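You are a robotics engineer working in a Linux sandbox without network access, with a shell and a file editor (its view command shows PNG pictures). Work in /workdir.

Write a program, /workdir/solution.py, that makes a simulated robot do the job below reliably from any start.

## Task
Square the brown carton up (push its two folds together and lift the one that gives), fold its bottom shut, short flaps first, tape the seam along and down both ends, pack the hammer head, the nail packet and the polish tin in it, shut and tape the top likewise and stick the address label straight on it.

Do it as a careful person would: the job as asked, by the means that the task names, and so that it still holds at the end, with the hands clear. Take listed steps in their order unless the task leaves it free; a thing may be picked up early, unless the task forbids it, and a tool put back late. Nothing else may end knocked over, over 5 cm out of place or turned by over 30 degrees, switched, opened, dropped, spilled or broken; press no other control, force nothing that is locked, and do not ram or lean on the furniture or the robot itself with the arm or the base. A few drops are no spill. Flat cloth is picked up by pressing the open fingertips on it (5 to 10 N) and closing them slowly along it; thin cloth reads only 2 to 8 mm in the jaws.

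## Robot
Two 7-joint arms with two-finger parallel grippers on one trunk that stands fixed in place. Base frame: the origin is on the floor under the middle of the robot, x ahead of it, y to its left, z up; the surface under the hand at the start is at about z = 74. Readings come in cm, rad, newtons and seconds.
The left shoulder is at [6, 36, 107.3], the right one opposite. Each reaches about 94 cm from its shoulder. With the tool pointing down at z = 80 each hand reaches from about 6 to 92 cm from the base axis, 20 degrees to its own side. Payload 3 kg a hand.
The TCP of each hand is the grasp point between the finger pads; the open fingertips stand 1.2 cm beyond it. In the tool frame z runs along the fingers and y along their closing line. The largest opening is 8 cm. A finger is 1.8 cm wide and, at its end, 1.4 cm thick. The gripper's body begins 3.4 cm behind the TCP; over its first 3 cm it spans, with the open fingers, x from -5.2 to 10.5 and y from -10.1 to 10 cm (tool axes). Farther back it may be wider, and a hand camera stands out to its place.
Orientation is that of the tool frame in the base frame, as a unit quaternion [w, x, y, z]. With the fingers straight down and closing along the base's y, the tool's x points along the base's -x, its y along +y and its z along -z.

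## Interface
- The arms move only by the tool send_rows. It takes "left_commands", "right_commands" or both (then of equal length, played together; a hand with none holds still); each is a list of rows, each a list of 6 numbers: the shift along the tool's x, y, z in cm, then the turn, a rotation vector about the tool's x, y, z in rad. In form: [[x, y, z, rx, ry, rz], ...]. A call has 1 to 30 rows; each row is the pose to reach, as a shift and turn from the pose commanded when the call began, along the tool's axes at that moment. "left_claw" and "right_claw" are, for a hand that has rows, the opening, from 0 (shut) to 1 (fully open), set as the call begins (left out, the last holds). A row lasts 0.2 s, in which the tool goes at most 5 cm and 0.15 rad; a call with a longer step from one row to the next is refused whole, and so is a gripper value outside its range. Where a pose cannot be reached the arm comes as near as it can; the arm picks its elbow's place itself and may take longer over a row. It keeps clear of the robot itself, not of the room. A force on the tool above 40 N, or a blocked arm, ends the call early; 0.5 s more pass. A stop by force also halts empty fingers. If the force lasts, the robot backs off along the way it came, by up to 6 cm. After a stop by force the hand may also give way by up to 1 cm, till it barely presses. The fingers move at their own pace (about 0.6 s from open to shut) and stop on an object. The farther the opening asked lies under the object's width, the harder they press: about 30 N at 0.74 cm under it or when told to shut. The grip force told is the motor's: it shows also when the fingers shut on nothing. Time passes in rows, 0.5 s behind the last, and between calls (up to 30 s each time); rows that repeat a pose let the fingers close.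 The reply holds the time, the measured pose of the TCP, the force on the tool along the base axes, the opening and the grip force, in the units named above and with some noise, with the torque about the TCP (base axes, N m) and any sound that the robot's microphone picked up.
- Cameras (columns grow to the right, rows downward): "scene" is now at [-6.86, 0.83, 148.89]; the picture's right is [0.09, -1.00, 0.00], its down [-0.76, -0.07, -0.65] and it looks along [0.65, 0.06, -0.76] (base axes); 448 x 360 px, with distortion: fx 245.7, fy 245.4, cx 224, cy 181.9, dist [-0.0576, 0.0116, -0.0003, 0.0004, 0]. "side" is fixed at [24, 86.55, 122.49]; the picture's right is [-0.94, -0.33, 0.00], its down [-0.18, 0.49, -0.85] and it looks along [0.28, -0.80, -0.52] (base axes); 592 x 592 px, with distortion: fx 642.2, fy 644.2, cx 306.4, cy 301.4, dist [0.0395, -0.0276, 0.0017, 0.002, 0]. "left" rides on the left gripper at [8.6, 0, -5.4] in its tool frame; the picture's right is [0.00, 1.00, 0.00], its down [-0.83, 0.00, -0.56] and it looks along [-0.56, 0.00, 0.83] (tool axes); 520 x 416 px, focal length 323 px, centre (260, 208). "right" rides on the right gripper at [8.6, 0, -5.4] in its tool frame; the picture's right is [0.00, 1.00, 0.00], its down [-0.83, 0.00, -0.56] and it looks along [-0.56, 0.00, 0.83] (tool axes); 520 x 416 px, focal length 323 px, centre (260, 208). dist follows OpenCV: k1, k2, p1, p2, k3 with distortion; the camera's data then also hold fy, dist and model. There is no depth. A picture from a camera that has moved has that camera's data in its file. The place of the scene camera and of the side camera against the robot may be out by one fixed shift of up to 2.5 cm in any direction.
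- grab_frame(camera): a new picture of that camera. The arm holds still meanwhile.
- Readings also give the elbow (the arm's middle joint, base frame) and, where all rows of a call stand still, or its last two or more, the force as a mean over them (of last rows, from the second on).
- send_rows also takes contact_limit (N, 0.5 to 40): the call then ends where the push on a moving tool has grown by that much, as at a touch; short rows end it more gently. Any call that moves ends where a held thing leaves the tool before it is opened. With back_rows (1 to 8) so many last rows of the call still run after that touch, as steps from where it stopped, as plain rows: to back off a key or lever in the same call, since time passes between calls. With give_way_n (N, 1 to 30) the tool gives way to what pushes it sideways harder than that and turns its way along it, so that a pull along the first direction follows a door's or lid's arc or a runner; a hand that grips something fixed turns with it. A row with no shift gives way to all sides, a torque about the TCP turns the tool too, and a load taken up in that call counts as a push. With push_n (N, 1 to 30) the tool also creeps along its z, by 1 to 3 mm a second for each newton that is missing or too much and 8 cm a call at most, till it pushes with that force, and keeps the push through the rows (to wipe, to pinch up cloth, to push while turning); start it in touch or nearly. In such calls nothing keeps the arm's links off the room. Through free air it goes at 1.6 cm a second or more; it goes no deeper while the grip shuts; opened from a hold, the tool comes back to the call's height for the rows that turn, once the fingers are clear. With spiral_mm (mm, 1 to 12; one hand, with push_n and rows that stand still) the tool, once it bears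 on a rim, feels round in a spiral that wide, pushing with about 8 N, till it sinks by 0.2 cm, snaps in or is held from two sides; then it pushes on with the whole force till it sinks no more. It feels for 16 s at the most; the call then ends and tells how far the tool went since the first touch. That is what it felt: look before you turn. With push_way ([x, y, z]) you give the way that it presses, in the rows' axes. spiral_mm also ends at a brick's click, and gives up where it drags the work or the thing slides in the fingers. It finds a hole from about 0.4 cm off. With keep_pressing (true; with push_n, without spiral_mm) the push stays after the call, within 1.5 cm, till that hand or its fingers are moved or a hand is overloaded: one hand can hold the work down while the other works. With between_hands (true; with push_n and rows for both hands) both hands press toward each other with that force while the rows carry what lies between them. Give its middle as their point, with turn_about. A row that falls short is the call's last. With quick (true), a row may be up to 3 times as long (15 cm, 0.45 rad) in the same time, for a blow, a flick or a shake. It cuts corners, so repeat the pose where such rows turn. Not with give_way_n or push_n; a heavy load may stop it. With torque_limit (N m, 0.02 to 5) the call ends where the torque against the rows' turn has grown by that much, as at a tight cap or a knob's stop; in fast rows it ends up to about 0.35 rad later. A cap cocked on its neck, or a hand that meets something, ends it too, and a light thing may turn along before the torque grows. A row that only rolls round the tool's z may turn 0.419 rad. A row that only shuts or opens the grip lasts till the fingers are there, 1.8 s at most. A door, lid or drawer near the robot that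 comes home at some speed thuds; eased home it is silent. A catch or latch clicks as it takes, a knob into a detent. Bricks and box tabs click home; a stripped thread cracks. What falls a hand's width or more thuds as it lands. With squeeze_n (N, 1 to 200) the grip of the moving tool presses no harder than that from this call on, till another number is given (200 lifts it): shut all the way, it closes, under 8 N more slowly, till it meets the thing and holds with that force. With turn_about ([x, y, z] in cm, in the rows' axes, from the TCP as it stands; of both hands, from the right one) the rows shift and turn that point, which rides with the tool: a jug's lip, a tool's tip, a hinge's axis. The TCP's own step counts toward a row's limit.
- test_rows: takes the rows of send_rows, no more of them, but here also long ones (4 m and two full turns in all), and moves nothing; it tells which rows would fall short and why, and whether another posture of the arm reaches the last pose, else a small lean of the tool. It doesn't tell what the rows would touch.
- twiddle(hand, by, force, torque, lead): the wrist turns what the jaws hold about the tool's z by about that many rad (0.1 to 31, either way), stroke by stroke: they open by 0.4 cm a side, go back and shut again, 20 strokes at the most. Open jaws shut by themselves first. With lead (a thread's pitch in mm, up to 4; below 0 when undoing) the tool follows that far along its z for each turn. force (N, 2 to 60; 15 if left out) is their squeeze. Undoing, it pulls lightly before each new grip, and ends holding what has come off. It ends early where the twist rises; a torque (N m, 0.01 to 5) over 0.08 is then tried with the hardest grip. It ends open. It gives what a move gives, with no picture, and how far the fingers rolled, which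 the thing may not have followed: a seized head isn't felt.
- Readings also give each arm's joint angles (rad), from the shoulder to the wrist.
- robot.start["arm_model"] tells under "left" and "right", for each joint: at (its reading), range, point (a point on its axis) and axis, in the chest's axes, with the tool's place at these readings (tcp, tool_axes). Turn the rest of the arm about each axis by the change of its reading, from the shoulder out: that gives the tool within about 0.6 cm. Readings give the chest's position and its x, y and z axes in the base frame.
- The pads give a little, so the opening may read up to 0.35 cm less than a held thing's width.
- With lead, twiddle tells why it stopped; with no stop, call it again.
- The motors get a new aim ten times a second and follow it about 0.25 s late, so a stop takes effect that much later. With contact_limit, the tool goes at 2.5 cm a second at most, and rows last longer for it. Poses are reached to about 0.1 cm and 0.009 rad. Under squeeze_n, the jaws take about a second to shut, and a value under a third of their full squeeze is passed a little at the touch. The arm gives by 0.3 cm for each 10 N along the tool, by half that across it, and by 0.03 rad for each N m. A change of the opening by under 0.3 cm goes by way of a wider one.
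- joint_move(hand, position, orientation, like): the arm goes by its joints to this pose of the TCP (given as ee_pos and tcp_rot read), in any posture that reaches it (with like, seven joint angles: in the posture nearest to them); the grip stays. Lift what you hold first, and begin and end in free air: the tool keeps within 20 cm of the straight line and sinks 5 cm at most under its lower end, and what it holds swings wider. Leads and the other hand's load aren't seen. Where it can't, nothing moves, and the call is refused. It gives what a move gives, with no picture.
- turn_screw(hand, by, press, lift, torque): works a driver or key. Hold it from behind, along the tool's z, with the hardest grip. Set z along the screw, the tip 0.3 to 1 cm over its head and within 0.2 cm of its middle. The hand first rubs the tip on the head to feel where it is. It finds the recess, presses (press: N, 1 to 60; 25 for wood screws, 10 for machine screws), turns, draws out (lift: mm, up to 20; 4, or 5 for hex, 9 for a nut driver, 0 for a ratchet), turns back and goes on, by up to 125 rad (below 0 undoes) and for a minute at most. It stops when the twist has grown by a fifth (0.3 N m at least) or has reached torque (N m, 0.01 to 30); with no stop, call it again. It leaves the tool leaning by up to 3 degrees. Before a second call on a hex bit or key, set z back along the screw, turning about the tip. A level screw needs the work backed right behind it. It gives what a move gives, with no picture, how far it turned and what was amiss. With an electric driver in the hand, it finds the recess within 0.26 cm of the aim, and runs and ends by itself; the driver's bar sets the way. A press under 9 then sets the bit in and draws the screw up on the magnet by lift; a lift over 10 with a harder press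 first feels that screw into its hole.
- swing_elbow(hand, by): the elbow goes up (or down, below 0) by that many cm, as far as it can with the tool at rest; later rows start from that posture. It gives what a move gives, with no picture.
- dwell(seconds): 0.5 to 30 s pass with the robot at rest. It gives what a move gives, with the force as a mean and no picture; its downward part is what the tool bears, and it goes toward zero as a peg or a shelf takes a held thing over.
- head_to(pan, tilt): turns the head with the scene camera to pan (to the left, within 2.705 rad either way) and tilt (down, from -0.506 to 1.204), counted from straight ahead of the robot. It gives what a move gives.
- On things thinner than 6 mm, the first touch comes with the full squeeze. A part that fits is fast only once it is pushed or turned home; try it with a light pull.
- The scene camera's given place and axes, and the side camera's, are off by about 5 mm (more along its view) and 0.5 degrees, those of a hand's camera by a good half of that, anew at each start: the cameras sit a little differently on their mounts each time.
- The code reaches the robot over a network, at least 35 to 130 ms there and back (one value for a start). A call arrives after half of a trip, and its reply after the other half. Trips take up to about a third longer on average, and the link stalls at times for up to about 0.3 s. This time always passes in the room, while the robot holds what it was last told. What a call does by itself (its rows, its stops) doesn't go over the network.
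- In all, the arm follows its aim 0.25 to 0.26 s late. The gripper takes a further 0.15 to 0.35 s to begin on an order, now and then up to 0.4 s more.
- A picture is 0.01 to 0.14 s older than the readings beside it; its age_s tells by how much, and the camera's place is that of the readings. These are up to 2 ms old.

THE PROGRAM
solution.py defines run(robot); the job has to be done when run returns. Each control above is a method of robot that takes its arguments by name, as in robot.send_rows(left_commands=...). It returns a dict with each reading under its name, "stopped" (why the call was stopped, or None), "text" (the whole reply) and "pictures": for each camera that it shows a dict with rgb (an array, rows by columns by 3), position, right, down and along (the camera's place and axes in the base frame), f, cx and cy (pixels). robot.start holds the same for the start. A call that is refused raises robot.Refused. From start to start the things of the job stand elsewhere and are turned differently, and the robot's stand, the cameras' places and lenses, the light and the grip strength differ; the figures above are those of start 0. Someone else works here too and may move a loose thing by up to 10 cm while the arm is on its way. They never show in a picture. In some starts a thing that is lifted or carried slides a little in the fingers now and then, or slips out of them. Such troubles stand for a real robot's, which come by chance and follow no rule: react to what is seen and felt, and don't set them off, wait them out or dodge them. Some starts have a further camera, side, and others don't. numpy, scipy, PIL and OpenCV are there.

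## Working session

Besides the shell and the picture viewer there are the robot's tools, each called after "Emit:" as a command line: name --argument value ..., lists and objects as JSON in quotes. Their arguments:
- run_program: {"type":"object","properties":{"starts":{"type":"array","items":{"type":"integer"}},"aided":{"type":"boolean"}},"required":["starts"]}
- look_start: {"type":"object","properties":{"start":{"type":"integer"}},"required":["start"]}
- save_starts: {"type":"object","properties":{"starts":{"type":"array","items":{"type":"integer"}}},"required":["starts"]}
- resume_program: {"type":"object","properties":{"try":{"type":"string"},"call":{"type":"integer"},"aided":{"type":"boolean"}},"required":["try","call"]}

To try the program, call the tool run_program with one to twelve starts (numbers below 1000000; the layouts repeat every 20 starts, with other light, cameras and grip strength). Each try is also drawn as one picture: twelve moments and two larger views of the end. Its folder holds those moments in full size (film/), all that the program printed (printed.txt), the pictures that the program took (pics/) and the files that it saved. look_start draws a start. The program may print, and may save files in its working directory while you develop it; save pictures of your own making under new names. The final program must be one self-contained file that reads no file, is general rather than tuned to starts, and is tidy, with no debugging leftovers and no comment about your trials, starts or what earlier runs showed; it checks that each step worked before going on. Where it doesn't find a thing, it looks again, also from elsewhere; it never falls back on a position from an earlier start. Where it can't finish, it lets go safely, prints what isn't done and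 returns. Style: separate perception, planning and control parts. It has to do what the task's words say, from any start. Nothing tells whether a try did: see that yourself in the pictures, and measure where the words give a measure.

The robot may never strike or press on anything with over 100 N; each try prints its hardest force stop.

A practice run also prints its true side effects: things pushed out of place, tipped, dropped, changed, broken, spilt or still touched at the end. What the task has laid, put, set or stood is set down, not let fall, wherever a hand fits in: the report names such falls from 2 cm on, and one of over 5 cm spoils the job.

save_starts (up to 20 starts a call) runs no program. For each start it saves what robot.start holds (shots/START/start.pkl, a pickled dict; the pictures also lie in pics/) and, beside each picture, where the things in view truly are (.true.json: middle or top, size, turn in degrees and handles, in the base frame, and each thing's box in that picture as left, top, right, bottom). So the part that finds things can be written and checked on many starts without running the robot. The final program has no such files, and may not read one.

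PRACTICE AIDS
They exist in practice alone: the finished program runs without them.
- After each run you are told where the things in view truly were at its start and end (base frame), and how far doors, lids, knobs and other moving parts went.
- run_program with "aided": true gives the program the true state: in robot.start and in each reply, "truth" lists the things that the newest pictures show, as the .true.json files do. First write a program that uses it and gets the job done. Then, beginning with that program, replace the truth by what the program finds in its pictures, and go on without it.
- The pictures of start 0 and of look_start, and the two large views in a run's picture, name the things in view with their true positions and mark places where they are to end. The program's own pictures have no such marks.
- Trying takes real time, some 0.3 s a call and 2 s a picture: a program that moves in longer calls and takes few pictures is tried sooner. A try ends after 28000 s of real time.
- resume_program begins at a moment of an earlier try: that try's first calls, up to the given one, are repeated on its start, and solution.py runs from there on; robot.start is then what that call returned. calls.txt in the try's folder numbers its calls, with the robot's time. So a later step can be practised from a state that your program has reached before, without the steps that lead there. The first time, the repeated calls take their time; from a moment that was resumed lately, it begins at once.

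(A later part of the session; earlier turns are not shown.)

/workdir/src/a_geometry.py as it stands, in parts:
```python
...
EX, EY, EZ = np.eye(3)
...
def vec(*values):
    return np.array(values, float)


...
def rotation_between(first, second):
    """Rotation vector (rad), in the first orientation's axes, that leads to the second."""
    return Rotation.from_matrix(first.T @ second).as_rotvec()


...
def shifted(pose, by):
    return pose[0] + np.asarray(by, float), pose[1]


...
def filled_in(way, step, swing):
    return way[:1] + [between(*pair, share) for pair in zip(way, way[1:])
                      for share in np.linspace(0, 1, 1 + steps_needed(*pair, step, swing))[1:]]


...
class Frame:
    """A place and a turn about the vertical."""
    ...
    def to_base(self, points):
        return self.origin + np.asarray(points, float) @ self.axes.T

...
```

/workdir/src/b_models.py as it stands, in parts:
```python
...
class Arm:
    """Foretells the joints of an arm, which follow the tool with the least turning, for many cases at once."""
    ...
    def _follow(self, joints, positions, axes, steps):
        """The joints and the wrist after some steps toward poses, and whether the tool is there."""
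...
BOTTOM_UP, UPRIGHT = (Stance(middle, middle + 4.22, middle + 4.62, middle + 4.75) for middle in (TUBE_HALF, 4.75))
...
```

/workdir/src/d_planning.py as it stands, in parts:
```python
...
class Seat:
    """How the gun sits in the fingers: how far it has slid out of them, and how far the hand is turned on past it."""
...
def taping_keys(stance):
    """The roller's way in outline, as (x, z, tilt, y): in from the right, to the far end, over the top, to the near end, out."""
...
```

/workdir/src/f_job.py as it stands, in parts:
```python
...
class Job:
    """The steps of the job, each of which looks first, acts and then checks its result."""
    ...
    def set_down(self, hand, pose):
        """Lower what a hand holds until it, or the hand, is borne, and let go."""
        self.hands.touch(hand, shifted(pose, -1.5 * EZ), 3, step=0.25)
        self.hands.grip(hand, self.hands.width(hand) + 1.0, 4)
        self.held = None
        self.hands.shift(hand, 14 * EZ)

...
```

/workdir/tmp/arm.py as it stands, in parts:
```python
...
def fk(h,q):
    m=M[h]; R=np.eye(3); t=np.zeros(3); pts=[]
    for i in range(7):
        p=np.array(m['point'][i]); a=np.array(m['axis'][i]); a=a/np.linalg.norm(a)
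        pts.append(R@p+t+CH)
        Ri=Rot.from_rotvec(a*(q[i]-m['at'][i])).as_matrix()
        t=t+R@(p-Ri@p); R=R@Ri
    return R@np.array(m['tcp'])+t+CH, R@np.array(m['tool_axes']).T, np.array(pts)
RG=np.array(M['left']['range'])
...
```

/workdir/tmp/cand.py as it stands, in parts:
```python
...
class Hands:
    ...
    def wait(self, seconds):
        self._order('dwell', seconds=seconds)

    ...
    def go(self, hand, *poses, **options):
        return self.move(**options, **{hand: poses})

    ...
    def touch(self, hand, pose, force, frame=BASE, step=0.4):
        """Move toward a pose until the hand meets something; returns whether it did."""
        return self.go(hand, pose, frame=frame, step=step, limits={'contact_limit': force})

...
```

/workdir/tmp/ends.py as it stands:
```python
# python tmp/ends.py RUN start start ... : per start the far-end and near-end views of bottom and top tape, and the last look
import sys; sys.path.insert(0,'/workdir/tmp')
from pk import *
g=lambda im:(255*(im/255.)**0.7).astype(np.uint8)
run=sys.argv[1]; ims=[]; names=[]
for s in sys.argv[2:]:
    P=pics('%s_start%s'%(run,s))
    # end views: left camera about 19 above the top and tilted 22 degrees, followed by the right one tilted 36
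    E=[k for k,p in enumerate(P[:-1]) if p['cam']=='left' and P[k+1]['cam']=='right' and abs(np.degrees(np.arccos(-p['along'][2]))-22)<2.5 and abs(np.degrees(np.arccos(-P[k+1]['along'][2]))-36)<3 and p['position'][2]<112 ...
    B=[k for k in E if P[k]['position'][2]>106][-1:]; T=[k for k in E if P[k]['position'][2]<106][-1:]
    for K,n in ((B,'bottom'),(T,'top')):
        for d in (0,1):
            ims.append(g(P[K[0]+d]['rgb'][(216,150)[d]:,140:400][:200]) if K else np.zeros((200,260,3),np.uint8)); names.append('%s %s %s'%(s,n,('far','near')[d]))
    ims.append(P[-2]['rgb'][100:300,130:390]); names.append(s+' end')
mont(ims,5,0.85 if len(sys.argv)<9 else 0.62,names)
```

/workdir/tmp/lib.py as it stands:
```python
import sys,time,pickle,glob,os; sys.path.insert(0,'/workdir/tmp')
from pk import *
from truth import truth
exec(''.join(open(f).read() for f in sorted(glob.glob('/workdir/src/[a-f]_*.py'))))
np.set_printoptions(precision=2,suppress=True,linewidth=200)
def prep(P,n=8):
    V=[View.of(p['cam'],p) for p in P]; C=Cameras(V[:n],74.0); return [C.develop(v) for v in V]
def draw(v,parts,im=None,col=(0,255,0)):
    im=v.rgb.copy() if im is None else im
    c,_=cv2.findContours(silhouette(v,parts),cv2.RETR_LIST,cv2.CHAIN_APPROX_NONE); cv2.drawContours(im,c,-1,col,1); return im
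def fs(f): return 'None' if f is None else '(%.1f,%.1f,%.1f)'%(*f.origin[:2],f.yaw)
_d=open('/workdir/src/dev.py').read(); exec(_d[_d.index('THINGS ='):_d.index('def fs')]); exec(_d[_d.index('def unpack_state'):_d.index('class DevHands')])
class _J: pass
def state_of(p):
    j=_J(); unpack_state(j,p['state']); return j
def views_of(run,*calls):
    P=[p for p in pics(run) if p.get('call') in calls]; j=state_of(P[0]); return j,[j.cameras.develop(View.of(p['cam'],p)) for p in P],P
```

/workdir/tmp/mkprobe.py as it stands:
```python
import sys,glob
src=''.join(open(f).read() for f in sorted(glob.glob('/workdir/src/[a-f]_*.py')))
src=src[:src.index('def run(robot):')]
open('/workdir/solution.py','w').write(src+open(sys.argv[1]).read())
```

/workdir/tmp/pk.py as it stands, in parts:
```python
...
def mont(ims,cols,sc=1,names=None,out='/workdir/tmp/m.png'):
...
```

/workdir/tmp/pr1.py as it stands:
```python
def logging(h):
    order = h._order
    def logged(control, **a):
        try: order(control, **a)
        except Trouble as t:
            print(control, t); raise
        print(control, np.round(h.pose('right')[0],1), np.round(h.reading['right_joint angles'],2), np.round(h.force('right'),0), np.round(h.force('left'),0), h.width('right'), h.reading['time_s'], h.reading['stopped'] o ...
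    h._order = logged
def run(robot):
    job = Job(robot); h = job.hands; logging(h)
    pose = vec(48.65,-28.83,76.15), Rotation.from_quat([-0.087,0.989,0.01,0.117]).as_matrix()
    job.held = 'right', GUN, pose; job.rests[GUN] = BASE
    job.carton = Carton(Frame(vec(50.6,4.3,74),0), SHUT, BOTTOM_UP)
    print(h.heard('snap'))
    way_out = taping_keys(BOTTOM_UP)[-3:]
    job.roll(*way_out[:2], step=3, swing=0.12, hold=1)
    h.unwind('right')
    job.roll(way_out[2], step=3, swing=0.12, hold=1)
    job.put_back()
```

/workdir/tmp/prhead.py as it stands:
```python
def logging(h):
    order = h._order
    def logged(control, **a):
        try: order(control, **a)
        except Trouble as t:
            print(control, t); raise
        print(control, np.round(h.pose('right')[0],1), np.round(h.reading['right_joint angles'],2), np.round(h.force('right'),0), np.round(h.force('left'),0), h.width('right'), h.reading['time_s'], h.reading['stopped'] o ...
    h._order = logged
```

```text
truly, parts that move: brown carton back wall turns from 90 (shut) to 0 (open) degrees: 178 at the start, 45 to 178 on the way, 92.7 at the end; brown carton back bottom flap turns from 90 (shut) to 0 (open) degrees: 0 at the start, -0.3 to 90.5 on the way, 90 at the end; brown carton back top flap turns from 90 (shut) to 0 (open) degrees: 0 at the start, -158.5 to 90.3 on the way, 90.3 at the end; brown carton right bottom flap turns from 90 (shut) to 0 (open) degrees: -0 at the start, -0 to 158 on the way, 89.7 at the end; brown carton left wall turns from 90 (shut) to 0 (open) degrees: 2 at the start, 2 to 135 on the way, 87.3 at the end; brown carton front bottom flap turns from 90 (shut) to 0 (open) degrees: 0 at the start, 0 to 90.5 on the way, 90 at the end; brown carton front top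 flap turns from 90 (shut) to 0 (open) degrees: 0 at the start, -156.2 to 90.6 on the way, 90.2 at the end; brown carton left bottom flap turns from 90 (shut) to 0 (open) degrees: 0 at the start, 0 to 158.1 on the way, 89.7 at the end
Trying to shut and tape the top: a move was stopped (stopped in row 18 (right hand): the held thing left the tool; the commanded pose is now the measured one).
```

```bash
cd /workdir; cmp solution.py bak/solution_114.py && echo same; python tmp/ends.py 114 380 381 382 383 384 385 387 391 392 393 395 399; python - <<'E'
for s in (380,381,383):
    L=[l.split() for l in open(f'/workdir/runs/114_start{s}/calls.txt')]
    T=[0]+[float(l[1]) for l in L]
    sw=[k for k,l in enumerate(L) if l[3]=='swing_elbow']
    print(s,'swings',[k+1 for k in sw])
    for k in (sw[-1:] if s!=381 else sw):
        print('  from',k-5,' '.join(('%.1f'%(T[i+1]-T[i]) if L[i][3]=='send_rows' else L[i][3][:2]+(str(i+1) if L[i][3][0] in 'js' else '')) for i in range(k-6,k+50)))
E
ls runs/114_start381/film runs/114_start383/film | tr '\n' ' '
```

```text
same
380 swings [107, 282]
  from 276 gr 1.8 2.5 2.0 3.6 2.2 sw282 6.8 1.4 2.3 1.8 1.6 1.5 2.2 2.3 2.1 3.6 1.8 2.0 2.2 2.2 5.6 1.6 6.4 6.6 1.4 6.6 1.6 1.9 1.6 1.8 2.4 1.6 2.4 3.8 2.4 1.6 1.6 jo314 2.4 4.8 3.0 1.8 1.6 1.8 gr 1.1 6.3 jo324 jo325 gr gr 3.4 gr gr 4.4
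381 swings [97, 340]
  from 91 gr 1.7 2.6 2.0 3.9 2.5 sw97 6.6 1.5 2.4 1.8 1.6 2.5 1.5 1.7 1.8 2.2 1.8 2.2 2.2 3.6 1.8 1.9 2.2 2.1 5.7 1.6 6.4 6.6 1.4 6.6 1.4 1.9 1.6 1.6 1.6 1.8 1.6 2.4 1.6 1.7 1.6 2.4 1.6 4.0 2.2 1.8 1.4 1.6 jo140 2.4 4.4 1.6 7.4 1.4 jo146
  from 334 gr 1.7 2.6 2.0 3.6 2.2 sw340 6.6 1.4 2.3 1.8 2.3 1.6 2.2 1.6 2.2 1.6 3.6 1.8 1.8 2.0 2.2 5.6 1.6 6.6 6.6 1.7 6.6 1.4 2.1 1.6 1.8 1.6 2.5 1.6 1.6 2.5 4.0 2.4 1.6 1.6 2.5 4.6 1.6 6.5 jo379 gr gr 6.2 gr gr 1.8 gr gr 3.0 gr
383 swings [122, 305]
  from 299 gr 1.8 2.7 2.2 3.8 2.3 sw305 6.6 1.4 2.1 1.8 1.7 1.6 1.6 1.8 2.2 1.9 2.2 1.8 2.2 2.4 3.8 1.8 1.8 2.2 2.3 5.6 1.7 6.4 6.6 1.4 6.7 1.4 1.8 1.8 1.6 1.6 1.8 1.7 2.4 1.6 2.4 1.6 1.7 1.6 4.0 2.4 1.8 1.4 1.7 jo349 1.5 2.0 4.6 3.2 1.6
runs/114_start381/film: 00_0s.png 01_45s.png 02_68s.png 03_133s.png 04_210s.png 05_300s.png 06_374s.png 07_522s.png 08_729s.png 09_953s.png 10_1060s.png 11_1226s.png  runs/114_start383/film: 00_0s.png 01_47s.png 02_93s.png 03_121s.png 04_180s.png 05_276s.png 06_346s.png 07_482s.png 08_602s.png 09_745s.png 10_1028s.png 11_1117s.png 
```

View /workdir/tmp/m.png

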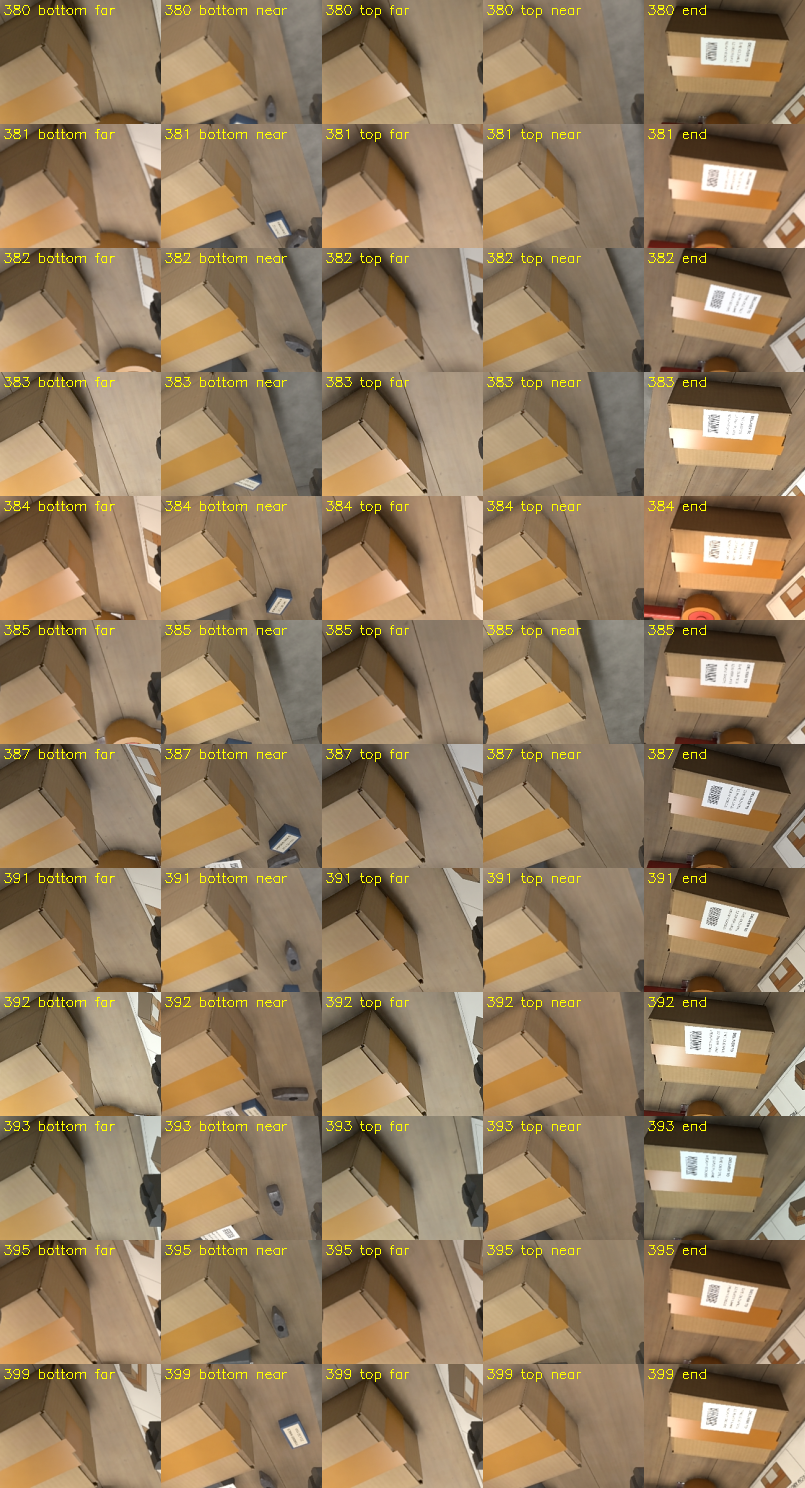

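```bash
cd /workdir; cat > tmp/w3.py <<'E'
exec(open('/workdir/tmp/lib.py').read())
from arm import fk,M,RG
from scipy.optimize import least_squares
A=Arm(M['right'],vec(0,0,107.3))
def follow(q,way,st=3):
    q=np.array([q],float)
    for p,r in filled_in([fk('right',q[0])[:2]]+way,st,0.12):
        q,_,ok=A._follow(q,p[None],r[None],20)
    return q[0]
def solve(p,r,like,q0,w=0.3*np.ones(7)):
    def f(q):
        P,Q,_=fk('right',q); return np.r_[P-p,30*rotation_between(Q,r),w*(q-like)]
    s=least_squares(f,np.clip(q0,RG[:,0]+.01,RG[:,1]-.01),bounds=(RG[:,0],RG[:,1])); return s.x,np.linalg.norm(s.fun[:6])
np.set_printoptions(precision=1)
for name,F,st in (('383top',Frame(vec(49.3,13.1,74),13),UPRIGHT),('7top',Frame(vec(51.3,3.8,74),4),UPRIGHT),('7bot',Frame(vec(50.6,4.3,74),0),BOTTOM_UP)):
    K=lambda *k:F.pose(Seat().pose(*k)); keys=taping_keys(st)[-3:]; p,r=K(*keys[1]); lever=r.T@(F.to_base(vec(keys[1][0],0,keys[1][1]))-p)
    for j3 in (-0.2,-0.4,-0.6,-0.9):
        q1,_=solve(p,r,vec(0,0,j3,0,0,0,0),[1.2,-0.4,j3,2.8,2.2,0.7,0],vec(0,0,5,0,0,0,0))
        q2,_=solve(p,r,q1+1.3*q1[2]*vec(1,0,-1,0,0,0,0),q1); m=fk('right',(q1+q2)/2)
        print(name,q1,'plain',follow(q1,[K(*keys[2])])[:3],'| level',q2[:3],'roller',m[0]+m[1]@lever-p-r@lever,'then',follow(q2,[K(*keys[2])])[:3])
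    for q0 in (q1,[0.6,-0.4,0.3,2.7,-0.9,-0.5,-2.9],Arm.EASY):
        q,e=solve(p,r,Arm.EASY,q0); print('   easy',q,'err %.1f dist %.2f'%(e,np.linalg.norm(q-Arm.EASY)))
E
timeout 200 python tmp/w3.py
cat tmp/prhead.py - > tmp/pr1.py <<'E'
def run(robot):
    job = Job(robot); h = job.hands; logging(h)
    pose = vec(48.65,-18.83,76.15), Rotation.from_quat([-0.087,0.989,0.01,0.117]).as_matrix()
    h.wait(0.5); robot.grab_frame(camera='scene')
    h.go('right', shifted(pose, 18 * EZ), shifted(pose, 13 * EZ), hold=3); robot.grab_frame(camera='scene'); robot.grab_frame(camera='right')
    print(h.touch('right', shifted(pose, 2.5 * EZ), 10, step=0.5)); robot.grab_frame(camera='scene'); robot.grab_frame(camera='right')
    job.set_down('right', pose); robot.grab_frame(camera='scene')
E
python tmp/mkprobe.py tmp/pr1.py
```

```text
383top [ 1.1 -0.2 -0.2  2.6  2.1  0.9  0. ] plain [ 0.9  0.2 -0.4] | level [ 0.8 -0.2  0.1] roller [0.  0.  0.1] then [ 0.7  0.2 -0.1]
383top [ 1.3 -0.2 -0.4  2.6  2.1  0.9  0. ] plain [ 1.1  0.3 -0.6] | level [ 0.8 -0.2  0.1] roller [0.1 0.1 0.3] then [ 0.6  0.2 -0.1]
383top [ 1.5 -0.2 -0.6  2.6  2.1  0.8 -0. ] plain [ 1.3  0.3 -0.8] | level [ 0.7 -0.2  0.2] roller [0.3 0.2 0.8] then [ 0.6  0.2 -0. ]
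383top [ 1.8 -0.3 -0.9  2.6  2.1  0.8 -0.1] plain [ 1.5  0.4 -1.1] | level [ 0.7 -0.2  0.2] roller [0.8 0.5 2.3] then [0.5 0.2 0.1]
   easy [ 0.5 -0.2  0.4  2.6  2.1  1.   0.1] err 0.0 dist 2.38
   easy [ 2.6 -0.8 -1.9  2.5 -1.3 -0.6 -3.6] err 2.5 dist 4.89
   easy [ 0.5 -0.2  0.4  2.6  2.1  1.   0.1] err 0.0 dist 2.38
7top [ 1.  -0.3 -0.2  2.8  2.2  0.8 -0. ] plain [ 0.8  0.1 -0.4] | level [ 0.8 -0.3  0. ] roller [0.  0.  0.1] then [ 0.6  0.1 -0.2]
7top [ 1.2 -0.3 -0.4  2.8  2.2  0.8 -0.1] plain [ 1.1  0.1 -0.7] | level [ 0.7 -0.3  0.1] roller [0.2 0.1 0.5] then [ 0.5  0.1 -0.1]
7top [ 1.4 -0.4 -0.6  2.8  2.2  0.7 -0.1] plain [ 1.3  0.1 -0.9] | level [ 0.7 -0.3  0.1] roller [0.5 0.3 1.3] then [ 0.5  0.1 -0.1]
7top [ 1.7 -0.5 -0.9  2.7  2.2  0.6 -0.2] plain [ 1.7  0.3 -1.3] | level [ 0.6 -0.3  0.2] roller [1.6 0.6 3.7] then [ 0.4  0.1 -0. ]
   easy [ 0.5 -0.3  0.3  2.8  2.2  1.   0.1] err 0.0 dist 2.46
   easy [ 2.3 -0.7 -1.8  2.7 -1.3 -0.6 -3.6] err 4.1 dist 4.68
   easy [ 0.5 -0.3  0.3  2.8  2.2  1.   0.1] err 0.0 dist 2.46
7bot [ 1.2 -0.5 -0.2  2.7  2.2  0.6  0.1] plain [ 1.  -0.1 -0.5] | level [ 0.9 -0.5  0. ] roller [0.  0.  0.2] then [ 0.7 -0.1 -0.3]
7bot [ 1.4 -0.5 -0.4  2.7  2.3  0.5 -0. ] plain [ 1.3 -0.1 -0.8] | level [ 0.9 -0.5  0. ] roller [0.2 0.2 0.7] then [ 0.7 -0.1 -0.2]
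7bot [ 1.6 -0.5 -0.6  2.7  2.3  0.4 -0.1] plain [ 1.7 -0.2 -1.2] | level [ 0.9 -0.5  0.1] roller [0.6 0.3 1.7] then [ 0.7 -0.1 -0.2]
7bot [ 1.9 -0.7 -0.9  2.6  2.4  0.3 -0.4] plain [ 2.5 -1.7 -1.1] | level [ 0.9 -0.5  0.1] roller [2.1 0.5 4.9] then [ 0.7 -0.1 -0.2]
   easy [ 0.6 -0.5  0.3  2.7  2.2  0.8  0.2] err 0.0 dist 2.58
   easy [ 2.1 -0.6 -1.4  2.8 -0.9 -0.6 -3.6] err 2.9 dist 4.33
   easy [ 0.6 -0.5  0.3  2.7  2.2  0.8  0.2] err 0.0 dist 2.58
```

Emit:
resume_program --try "114_start381" --call 141

```text
start 381: the program crashed; ended at 407 s after 6 calls; force stops 0; side effects: order carton back bottom is still touched; picture: runs/115_start381/film.png
truly, at the start (base frame, cm): brown carton middle [53.3, 20.2, 74.2], turned -109.0 degrees; hammer head middle [37.8, 51.4, 75.5], turned 45.0 degrees; brown carton inside top [49.6, 21.5, 81.3], turned -109.0 degrees; nail packet middle [39.7, 41.4, 75.4], turned 92.0 degrees; polish tin middle [43.8, -34.0, 75.6], turned -21.0 degrees; address label middle [56.3, 43.0, 81.5], turned -90.0 degrees; brown carton back top flap middle [56.5, 4.4, 75.1], turned to 0.0 degrees (shut 90.0, open 0.0); leaflet middle [80.9, 12.0, 87.3], turned -90.0 degrees; brown carton back wall middle [48.8, 7.0, 75.1], turned to 178.0 degrees (shut 90.0, open 0.0); red tape gun middle [52.4, -16.6, 76.9], turned 10.0 degrees; brown carton front top flap middle [61.0, 17.6, 74.2], turned to 0.0 degrees (shut 90.0, open 0.0); brown carton left top flap middle [61.6, 20.6, 74.8], turned to 0.0 degrees (shut 90.0, open 0.0); brown carton back bottom flap middle [41.1, 9.7, 75.1], turned to 0.0 degrees (shut 90.0, open 0.0); brown carton right bottom flap middle [40.5, 6.7, 74.4], turned to -0.0 degrees (shut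 90.0, open 0.0); brown carton left wall middle [54.3, 23.1, 74.8], turned to 2.0 degrees (shut 90.0, open 0.0); brown carton front bottom flap middle [45.6, 22.9, 74.2], turned to 0.0 degrees (shut 90.0, open 0.0)
truly, at the end (base frame, cm): brown carton middle [50.9, 6.3, 85.6], turned 8.0 degrees; hammer head middle [37.8, 51.4, 75.5], turned 45.0 degrees; brown carton inside top [49.9, 13.4, 89.6], turned 8.0 degrees; nail packet middle [39.7, 41.4, 75.4], turned 92.0 degrees; polish tin middle [43.8, -34.0, 75.6], turned -21.0 degrees; address label middle [56.3, 43.0, 81.5], turned -90.0 degrees; brown carton back bottom flap middle [49.9, 17.1, 90.2], turned to 90.5 degrees (shut 90.0, open 0.0); brown carton back wall middle [49.4, 20.6, 85.6], turned to 92.5 degrees (shut 90.0, open 0.0); brown carton right bottom flap middle [56.7, 14.6, 89.5], turned to 95.5 degrees (shut 90.0, open 0.0); brown carton left bottom flap middle [43.6, 12.4, 89.6], turned to 94.2 degrees (shut 90.0, open 0.0); brown carton front bottom flap middle [50.4, 9.9, 90.2], turned to 90.3 degrees (shut 90.0, open 0.0); brown carton left wall middle [40.1, 12.0, 85.6], turned to 87.5 degrees (shut 90.0, open 0.0); red tape gun middle [51.0, -15.9, 76.9], turned -2.0 degrees; brown carton back top flap middle [49.4, 20.6, 77.5], turned to 1.0 degrees (shut 90.0, open 0.0); brown carton left top flap middle [40.1, 12.0, 77.9], turned to 0.0 degrees (shut 90.0, open 0.0); brown carton front top flap middle [50.9, 6.3, 77.5], turned to 0.2 degrees (shut 90.0, open 0.0)
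truly, parts that move: brown carton back top flap turns from 90 (shut) to 0 (open) degrees: 0 at the start, -1 to 2.2 on the way, 1 at the end; brown carton back wall turns from 90 (shut) to 0 (open) degrees: 178 at the start, 45 to 178 on the way, 92.5 at the end; brown carton front top flap turns from 90 (shut) to 0 (open) degrees: 0 at the start, -1.1 to 0.7 on the way, 0.2 at the end; brown carton left top flap turns from 90 (shut) to 0 (open) degrees: 0 at the start, 0 to 0 on the way, 0 at the end; brown carton back bottom flap turns from 90 (shut) to 0 (open) degrees: 0 at the start, 0 to 90.5 on the way, 90.5 at the end; brown carton right bottom flap turns from 90 (shut) to 0 (open) degrees: -0 at the start, -0 to 157.4 on the way, 95.5 at the end; brown carton left wall turns from 90 (shut) to 0 (open) degrees: 2 at the start, 2 to 135 on the way, 87.5 at the end; brown carton front bottom flap turns from 90 (shut) to 0 (open) degrees: 0 at the start, 0 to 90.5 on the way, 90.3 at the end
dwell [ 51.3  10.3 113.1] [ 0.98  0.11 -0.4   2.09  1.72  1.03  0.63] [ 0.  0. -4.] [ 0. -0. 16.] 2.22 401.6 
send_rows [ 49.  -19.1  89.1] [ 0.8   0.04 -0.44  2.68 -0.16  0.2   0.34] [-0.  0.  0.] [-1.  0. 19.] 0.0 406.1 
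send_rows [ 48.9 -19.1  89.1] [ 0.8   0.04 -0.44  2.68 -0.16  0.2   0.35] [-0.  0.  0.] [ 0. -0. 16.] 0.0 407.1 stopped in row 1 (right hand): the held thing left the tool; the commanded pose is now the measured one
Traceback (most recent call last):
  File "solution.py", line 2335, in run
    print(h.touch('right', shifted(pose, 2.5 * EZ), 10, step=0.5)); robot.grab_frame(camera='scene'); robot.grab_frame(camera='right')
          ~~~~~~~^^^^^^^^^^^^^^^^^^^^^^^^^^^^^^^^^^^^^^^^^^^^^^^^
  File "solution.py", line 1460, in touch
    return self.go(hand, pose, frame=frame, step=step, limits={'contact_limit': force})
           ~~~~~~~^^^^^^^^^^^^^^^^^^^^^^^^^^^^^^^^^^^^^^^^^^^^^^^^^^^^^^^^^^^^^^^^^^^^^
  File "solution.py", line 1433, in go
    return self.move(**options, **{hand: poses})
           ~~~~~~~~~^^^^^^^^^^^^^^^^^^^^^^^^^^^^
  File "solution.py", line 1425, in move
    raise Trouble(f'a move was stopped ({stopped})')
<run_path>.Trouble: a move was stopped (stopped in row 1 (right hand): the held thing left the tool; the commanded pose is now the measured one)
```

```bash
cd /workdir; cp bak/solution_114.py solution.py; python - <<'E'
import sys; sys.path.insert(0,'/workdir/tmp')
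from pk import *
fs=sorted(glob.glob('/workdir/runs/115_start381/pics/*.png'))[-6:]; print(fs)
mont([cv2.imread(f)[...,::-1] for f in fs],3,0.8,[f.split('/')[-1] for f in fs])
E
```

```text
['/workdir/runs/115_start381/pics/177_scene.png', '/workdir/runs/115_start381/pics/179_scene.png', '/workdir/runs/115_start381/pics/180_right.png']
```

View /workdir/tmp/m.png

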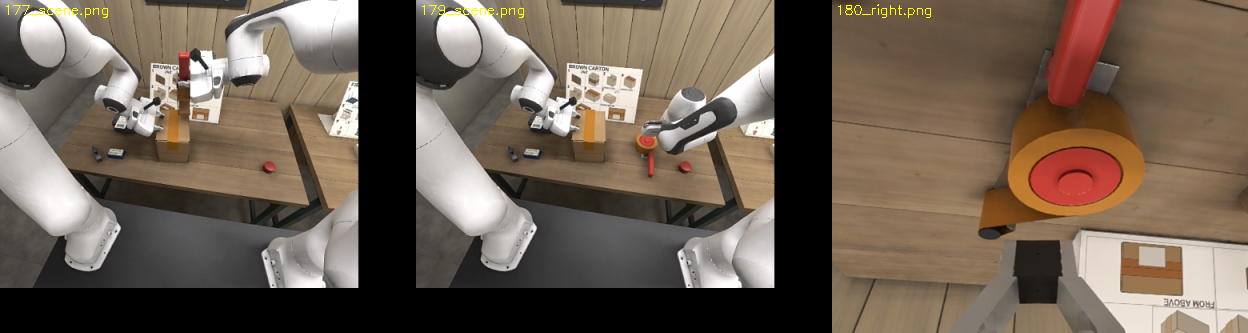

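```bash
cd /workdir && cmp solution.py bak/solution_114.py && echo same && wc -l solution.py src/*.py && grep -n "def put_back" -A45 src/f_*.py && grep -n "def unwind" -A30 src/e_*.py && grep -n "def go_by_joints" -A25 src/e_*.py && grep -n "unwind" src/*.py
```

```text
same
  2332 solution.py
   162 src/a_geometry.py
   200 src/b_models.py
   408 src/c_perception.py
   576 src/d_planning.py
   122 src/dev.py
   175 src/e_control.py
   811 src/f_job.py
  4786 total
213:    def put_back(self):
214-        hand, thing, pose = self.held
215-        try:
216-            self.hands.go(hand, shifted(pose, 18 * EZ), shifted(pose, 2.5 * EZ), hold=3)
217-        except Short:       # the shoulder has wound itself up
218-            self.hands.go_by_joints(hand, shifted(pose, 36 * EZ))
219-            self.hands.go(hand, shifted(pose, 18 * EZ), shifted(pose, 2.5 * EZ), step=2, hold=3)
220-        self.set_down(hand, pose)
221-        self.places[thing] = self.rests[thing]
222-
223-    def drag(self, thing, plan):
224-        """Drag a thing under the fingertips; plan() gives the hand, its pose and the shift. Returns a view after it."""
225-        hands, above = self.hands, 13 if thing in ITEMS else 15
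226-        hand, pose, shift = self.approach(thing, plan, above)
227-        if thing is GUN:
228-            self.rests.setdefault(GUN, self.places[GUN])
229-        self.make_way(hand, shifted(pose, shift))
230-        hands.go(hand, shifted(pose, 1.5 * EZ), opening=DRAG_OPENING, hold=3)
231-        check(hands.bear_down(hand, 10) and hands.pose(hand)[0][2] > pose[0][2] - 1, f'the fingers do not meet the {thing.name}')
232-        with contextlib.suppress(Trouble):     # the look that follows tells how far the thing came
233-            hands.shift(hand, shift, step=1.0, hold=2, limits={'contact_limit': 18})
234-        self.places[thing] = Frame(self.places[thing].origin + (hands.aim[hand][0] - pose[0]) * (1, 1, 0), self.places[thing].yaw)
235-        with contextlib.suppress(Short):
236-            hands.go(hand, shifted(hands.aim[hand], 3 * EZ), overlooking(thing, hands.aim[hand], above))
237-        hands.grip(hand, FULL_OPENING)
238-        return self.view(hand)
239-
240-    def clear_away(self, things, space, bulk):
241-        """Drag things out of a space (points), to where a hand can lift them beside some bulk. Returns whether any needed it."""
242-        def good(thing, places, spare, *ignored):
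243-            grasps = plan_grasps(thing, places, self.obstacles(FLAT, thing, *ignored, also=bulk), self.free_arms, spare)
244-            return [grasp and Obstacles(place.place(thing.bulk)).clearance(space) > 1 + 1.5 * spare
245-                    for place, grasp in zip(places, grasps)]
246-
247-        def plan(thing, *ignored):
248-            place, obstacles = self.places[thing], self.obstacles(thing, *ignored)
249-            dragging = Dragging(thing, place, obstacles, self.free_arms, *top_points(thing, place, obstacles))
250-            plans = (dragging.to_where(self.table, lambda places: good(thing, places, spare, *ignored)) for spare in (0.9, 0.3))
251-            return next(filter(None, plans), None)
252-
253-        for drags in range(9):
254-            misplaced = [thing for thing in things if not good(thing, [self.places[thing]], 0)[0]]
255-            if not misplaced:
256-                return drags > 0
257-            thing = max(misplaced, key=lambda thing: self.places[thing].gap(self.site))
258-            if not plan(thing):
135:    def unwind(self, hand):
136-        """Bring an arm that stands in free air back to an easy posture if it has wound itself up."""
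137-        if np.abs(vec(*self.reading[hand + '_joint angles'])[[2, 4]]).max() > 0.5:
138-            self.go_by_joints(hand, self.aim[hand])
139-
140-    def raise_elbow(self, hand):
141-        self._order('swing_elbow', hand=hand, by=30)
142-
143-    def _order(self, control, **arguments):
144-        try:
145-            self.reading = getattr(self.robot, control)(**arguments)
146-        except self.robot.Refused as refusal:
147-            raise Trouble(f'a move was refused ({refusal})') from refusal
148-
149-    def _paths(self, ways, step, swing, hold):
150-        paths = {hand: [] for hand in ways}
151-        last = {hand: self.aim[hand] for hand in ways}
152-        for k in range(max(len(way) for way in ways.values())):
153-            goal = {hand: way[k] if k < len(way) else last[hand] for hand, way in ways.items()}
154-            count = max(steps_needed(last[hand], goal[hand], step, swing) for hand in ways)
155-            for hand in ways:
156-                paths[hand] += [between(last[hand], goal[hand], share) for share in np.linspace(0, 1, count + 1)[1:]]
157-            last = goal
158-        return {hand: path + [last[hand]] * hold for hand, path in paths.items()}
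159-
160-    def _rows(self, hand, poses):
161-        position, axes = self.aim[hand]
162-        return [(axes.T @ (p - position)).tolist() + rotation_between(axes, r).tolist() for p, r in poses]
163-
164-    def _arrive(self, hand, goal, push_way):
165-        """Bring the aim up to date after a call, so that it does not drift; returns whether the hand came to its goal."""
128:    def go_by_joints(self, hand, pose):
129-        """Take an arm through free air to a pose in an easy posture, if it can get there."""
130-        x, y, z, w = Rotation.from_matrix(pose[1]).as_quat().tolist()
131-        with contextlib.suppress(Trouble):
132-            self._order('joint_move', hand=hand, position=pose[0].tolist(), orientation=[w, x, y, z], like=Arm.EASY.tolist())
133-        self.aim[hand] = self.pose(hand)
134-
135-    def unwind(self, hand):
136-        """Bring an arm that stands in free air back to an easy posture if it has wound itself up."""
137-        if np.abs(vec(*self.reading[hand + '_joint angles'])[[2, 4]]).max() > 0.5:
138-            self.go_by_joints(hand, self.aim[hand])
139-
140-    def raise_elbow(self, hand):
141-        self._order('swing_elbow', hand=hand, by=30)
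142-
143-    def _order(self, control, **arguments):
144-        try:
145-            self.reading = getattr(self.robot, control)(**arguments)
146-        except self.robot.Refused as refusal:
147-            raise Trouble(f'a move was refused ({refusal})') from refusal
148-
149-    def _paths(self, ways, step, swing, hold):
150-        paths = {hand: [] for hand in ways}
151-        last = {hand: self.aim[hand] for hand in ways}
152-        for k in range(max(len(way) for way in ways.values())):
153-            goal = {hand: way[k] if k < len(way) else last[hand] for hand, way in ways.items()}
src/e_control.py:135:    def unwind(self, hand):
src/f_job.py:111:            self.hands.unwind(hand)
src/f_job.py:579:        self.hands.unwind('right')      # close to the trunk the elbow leans out, and would wind the shoulder up from there
```

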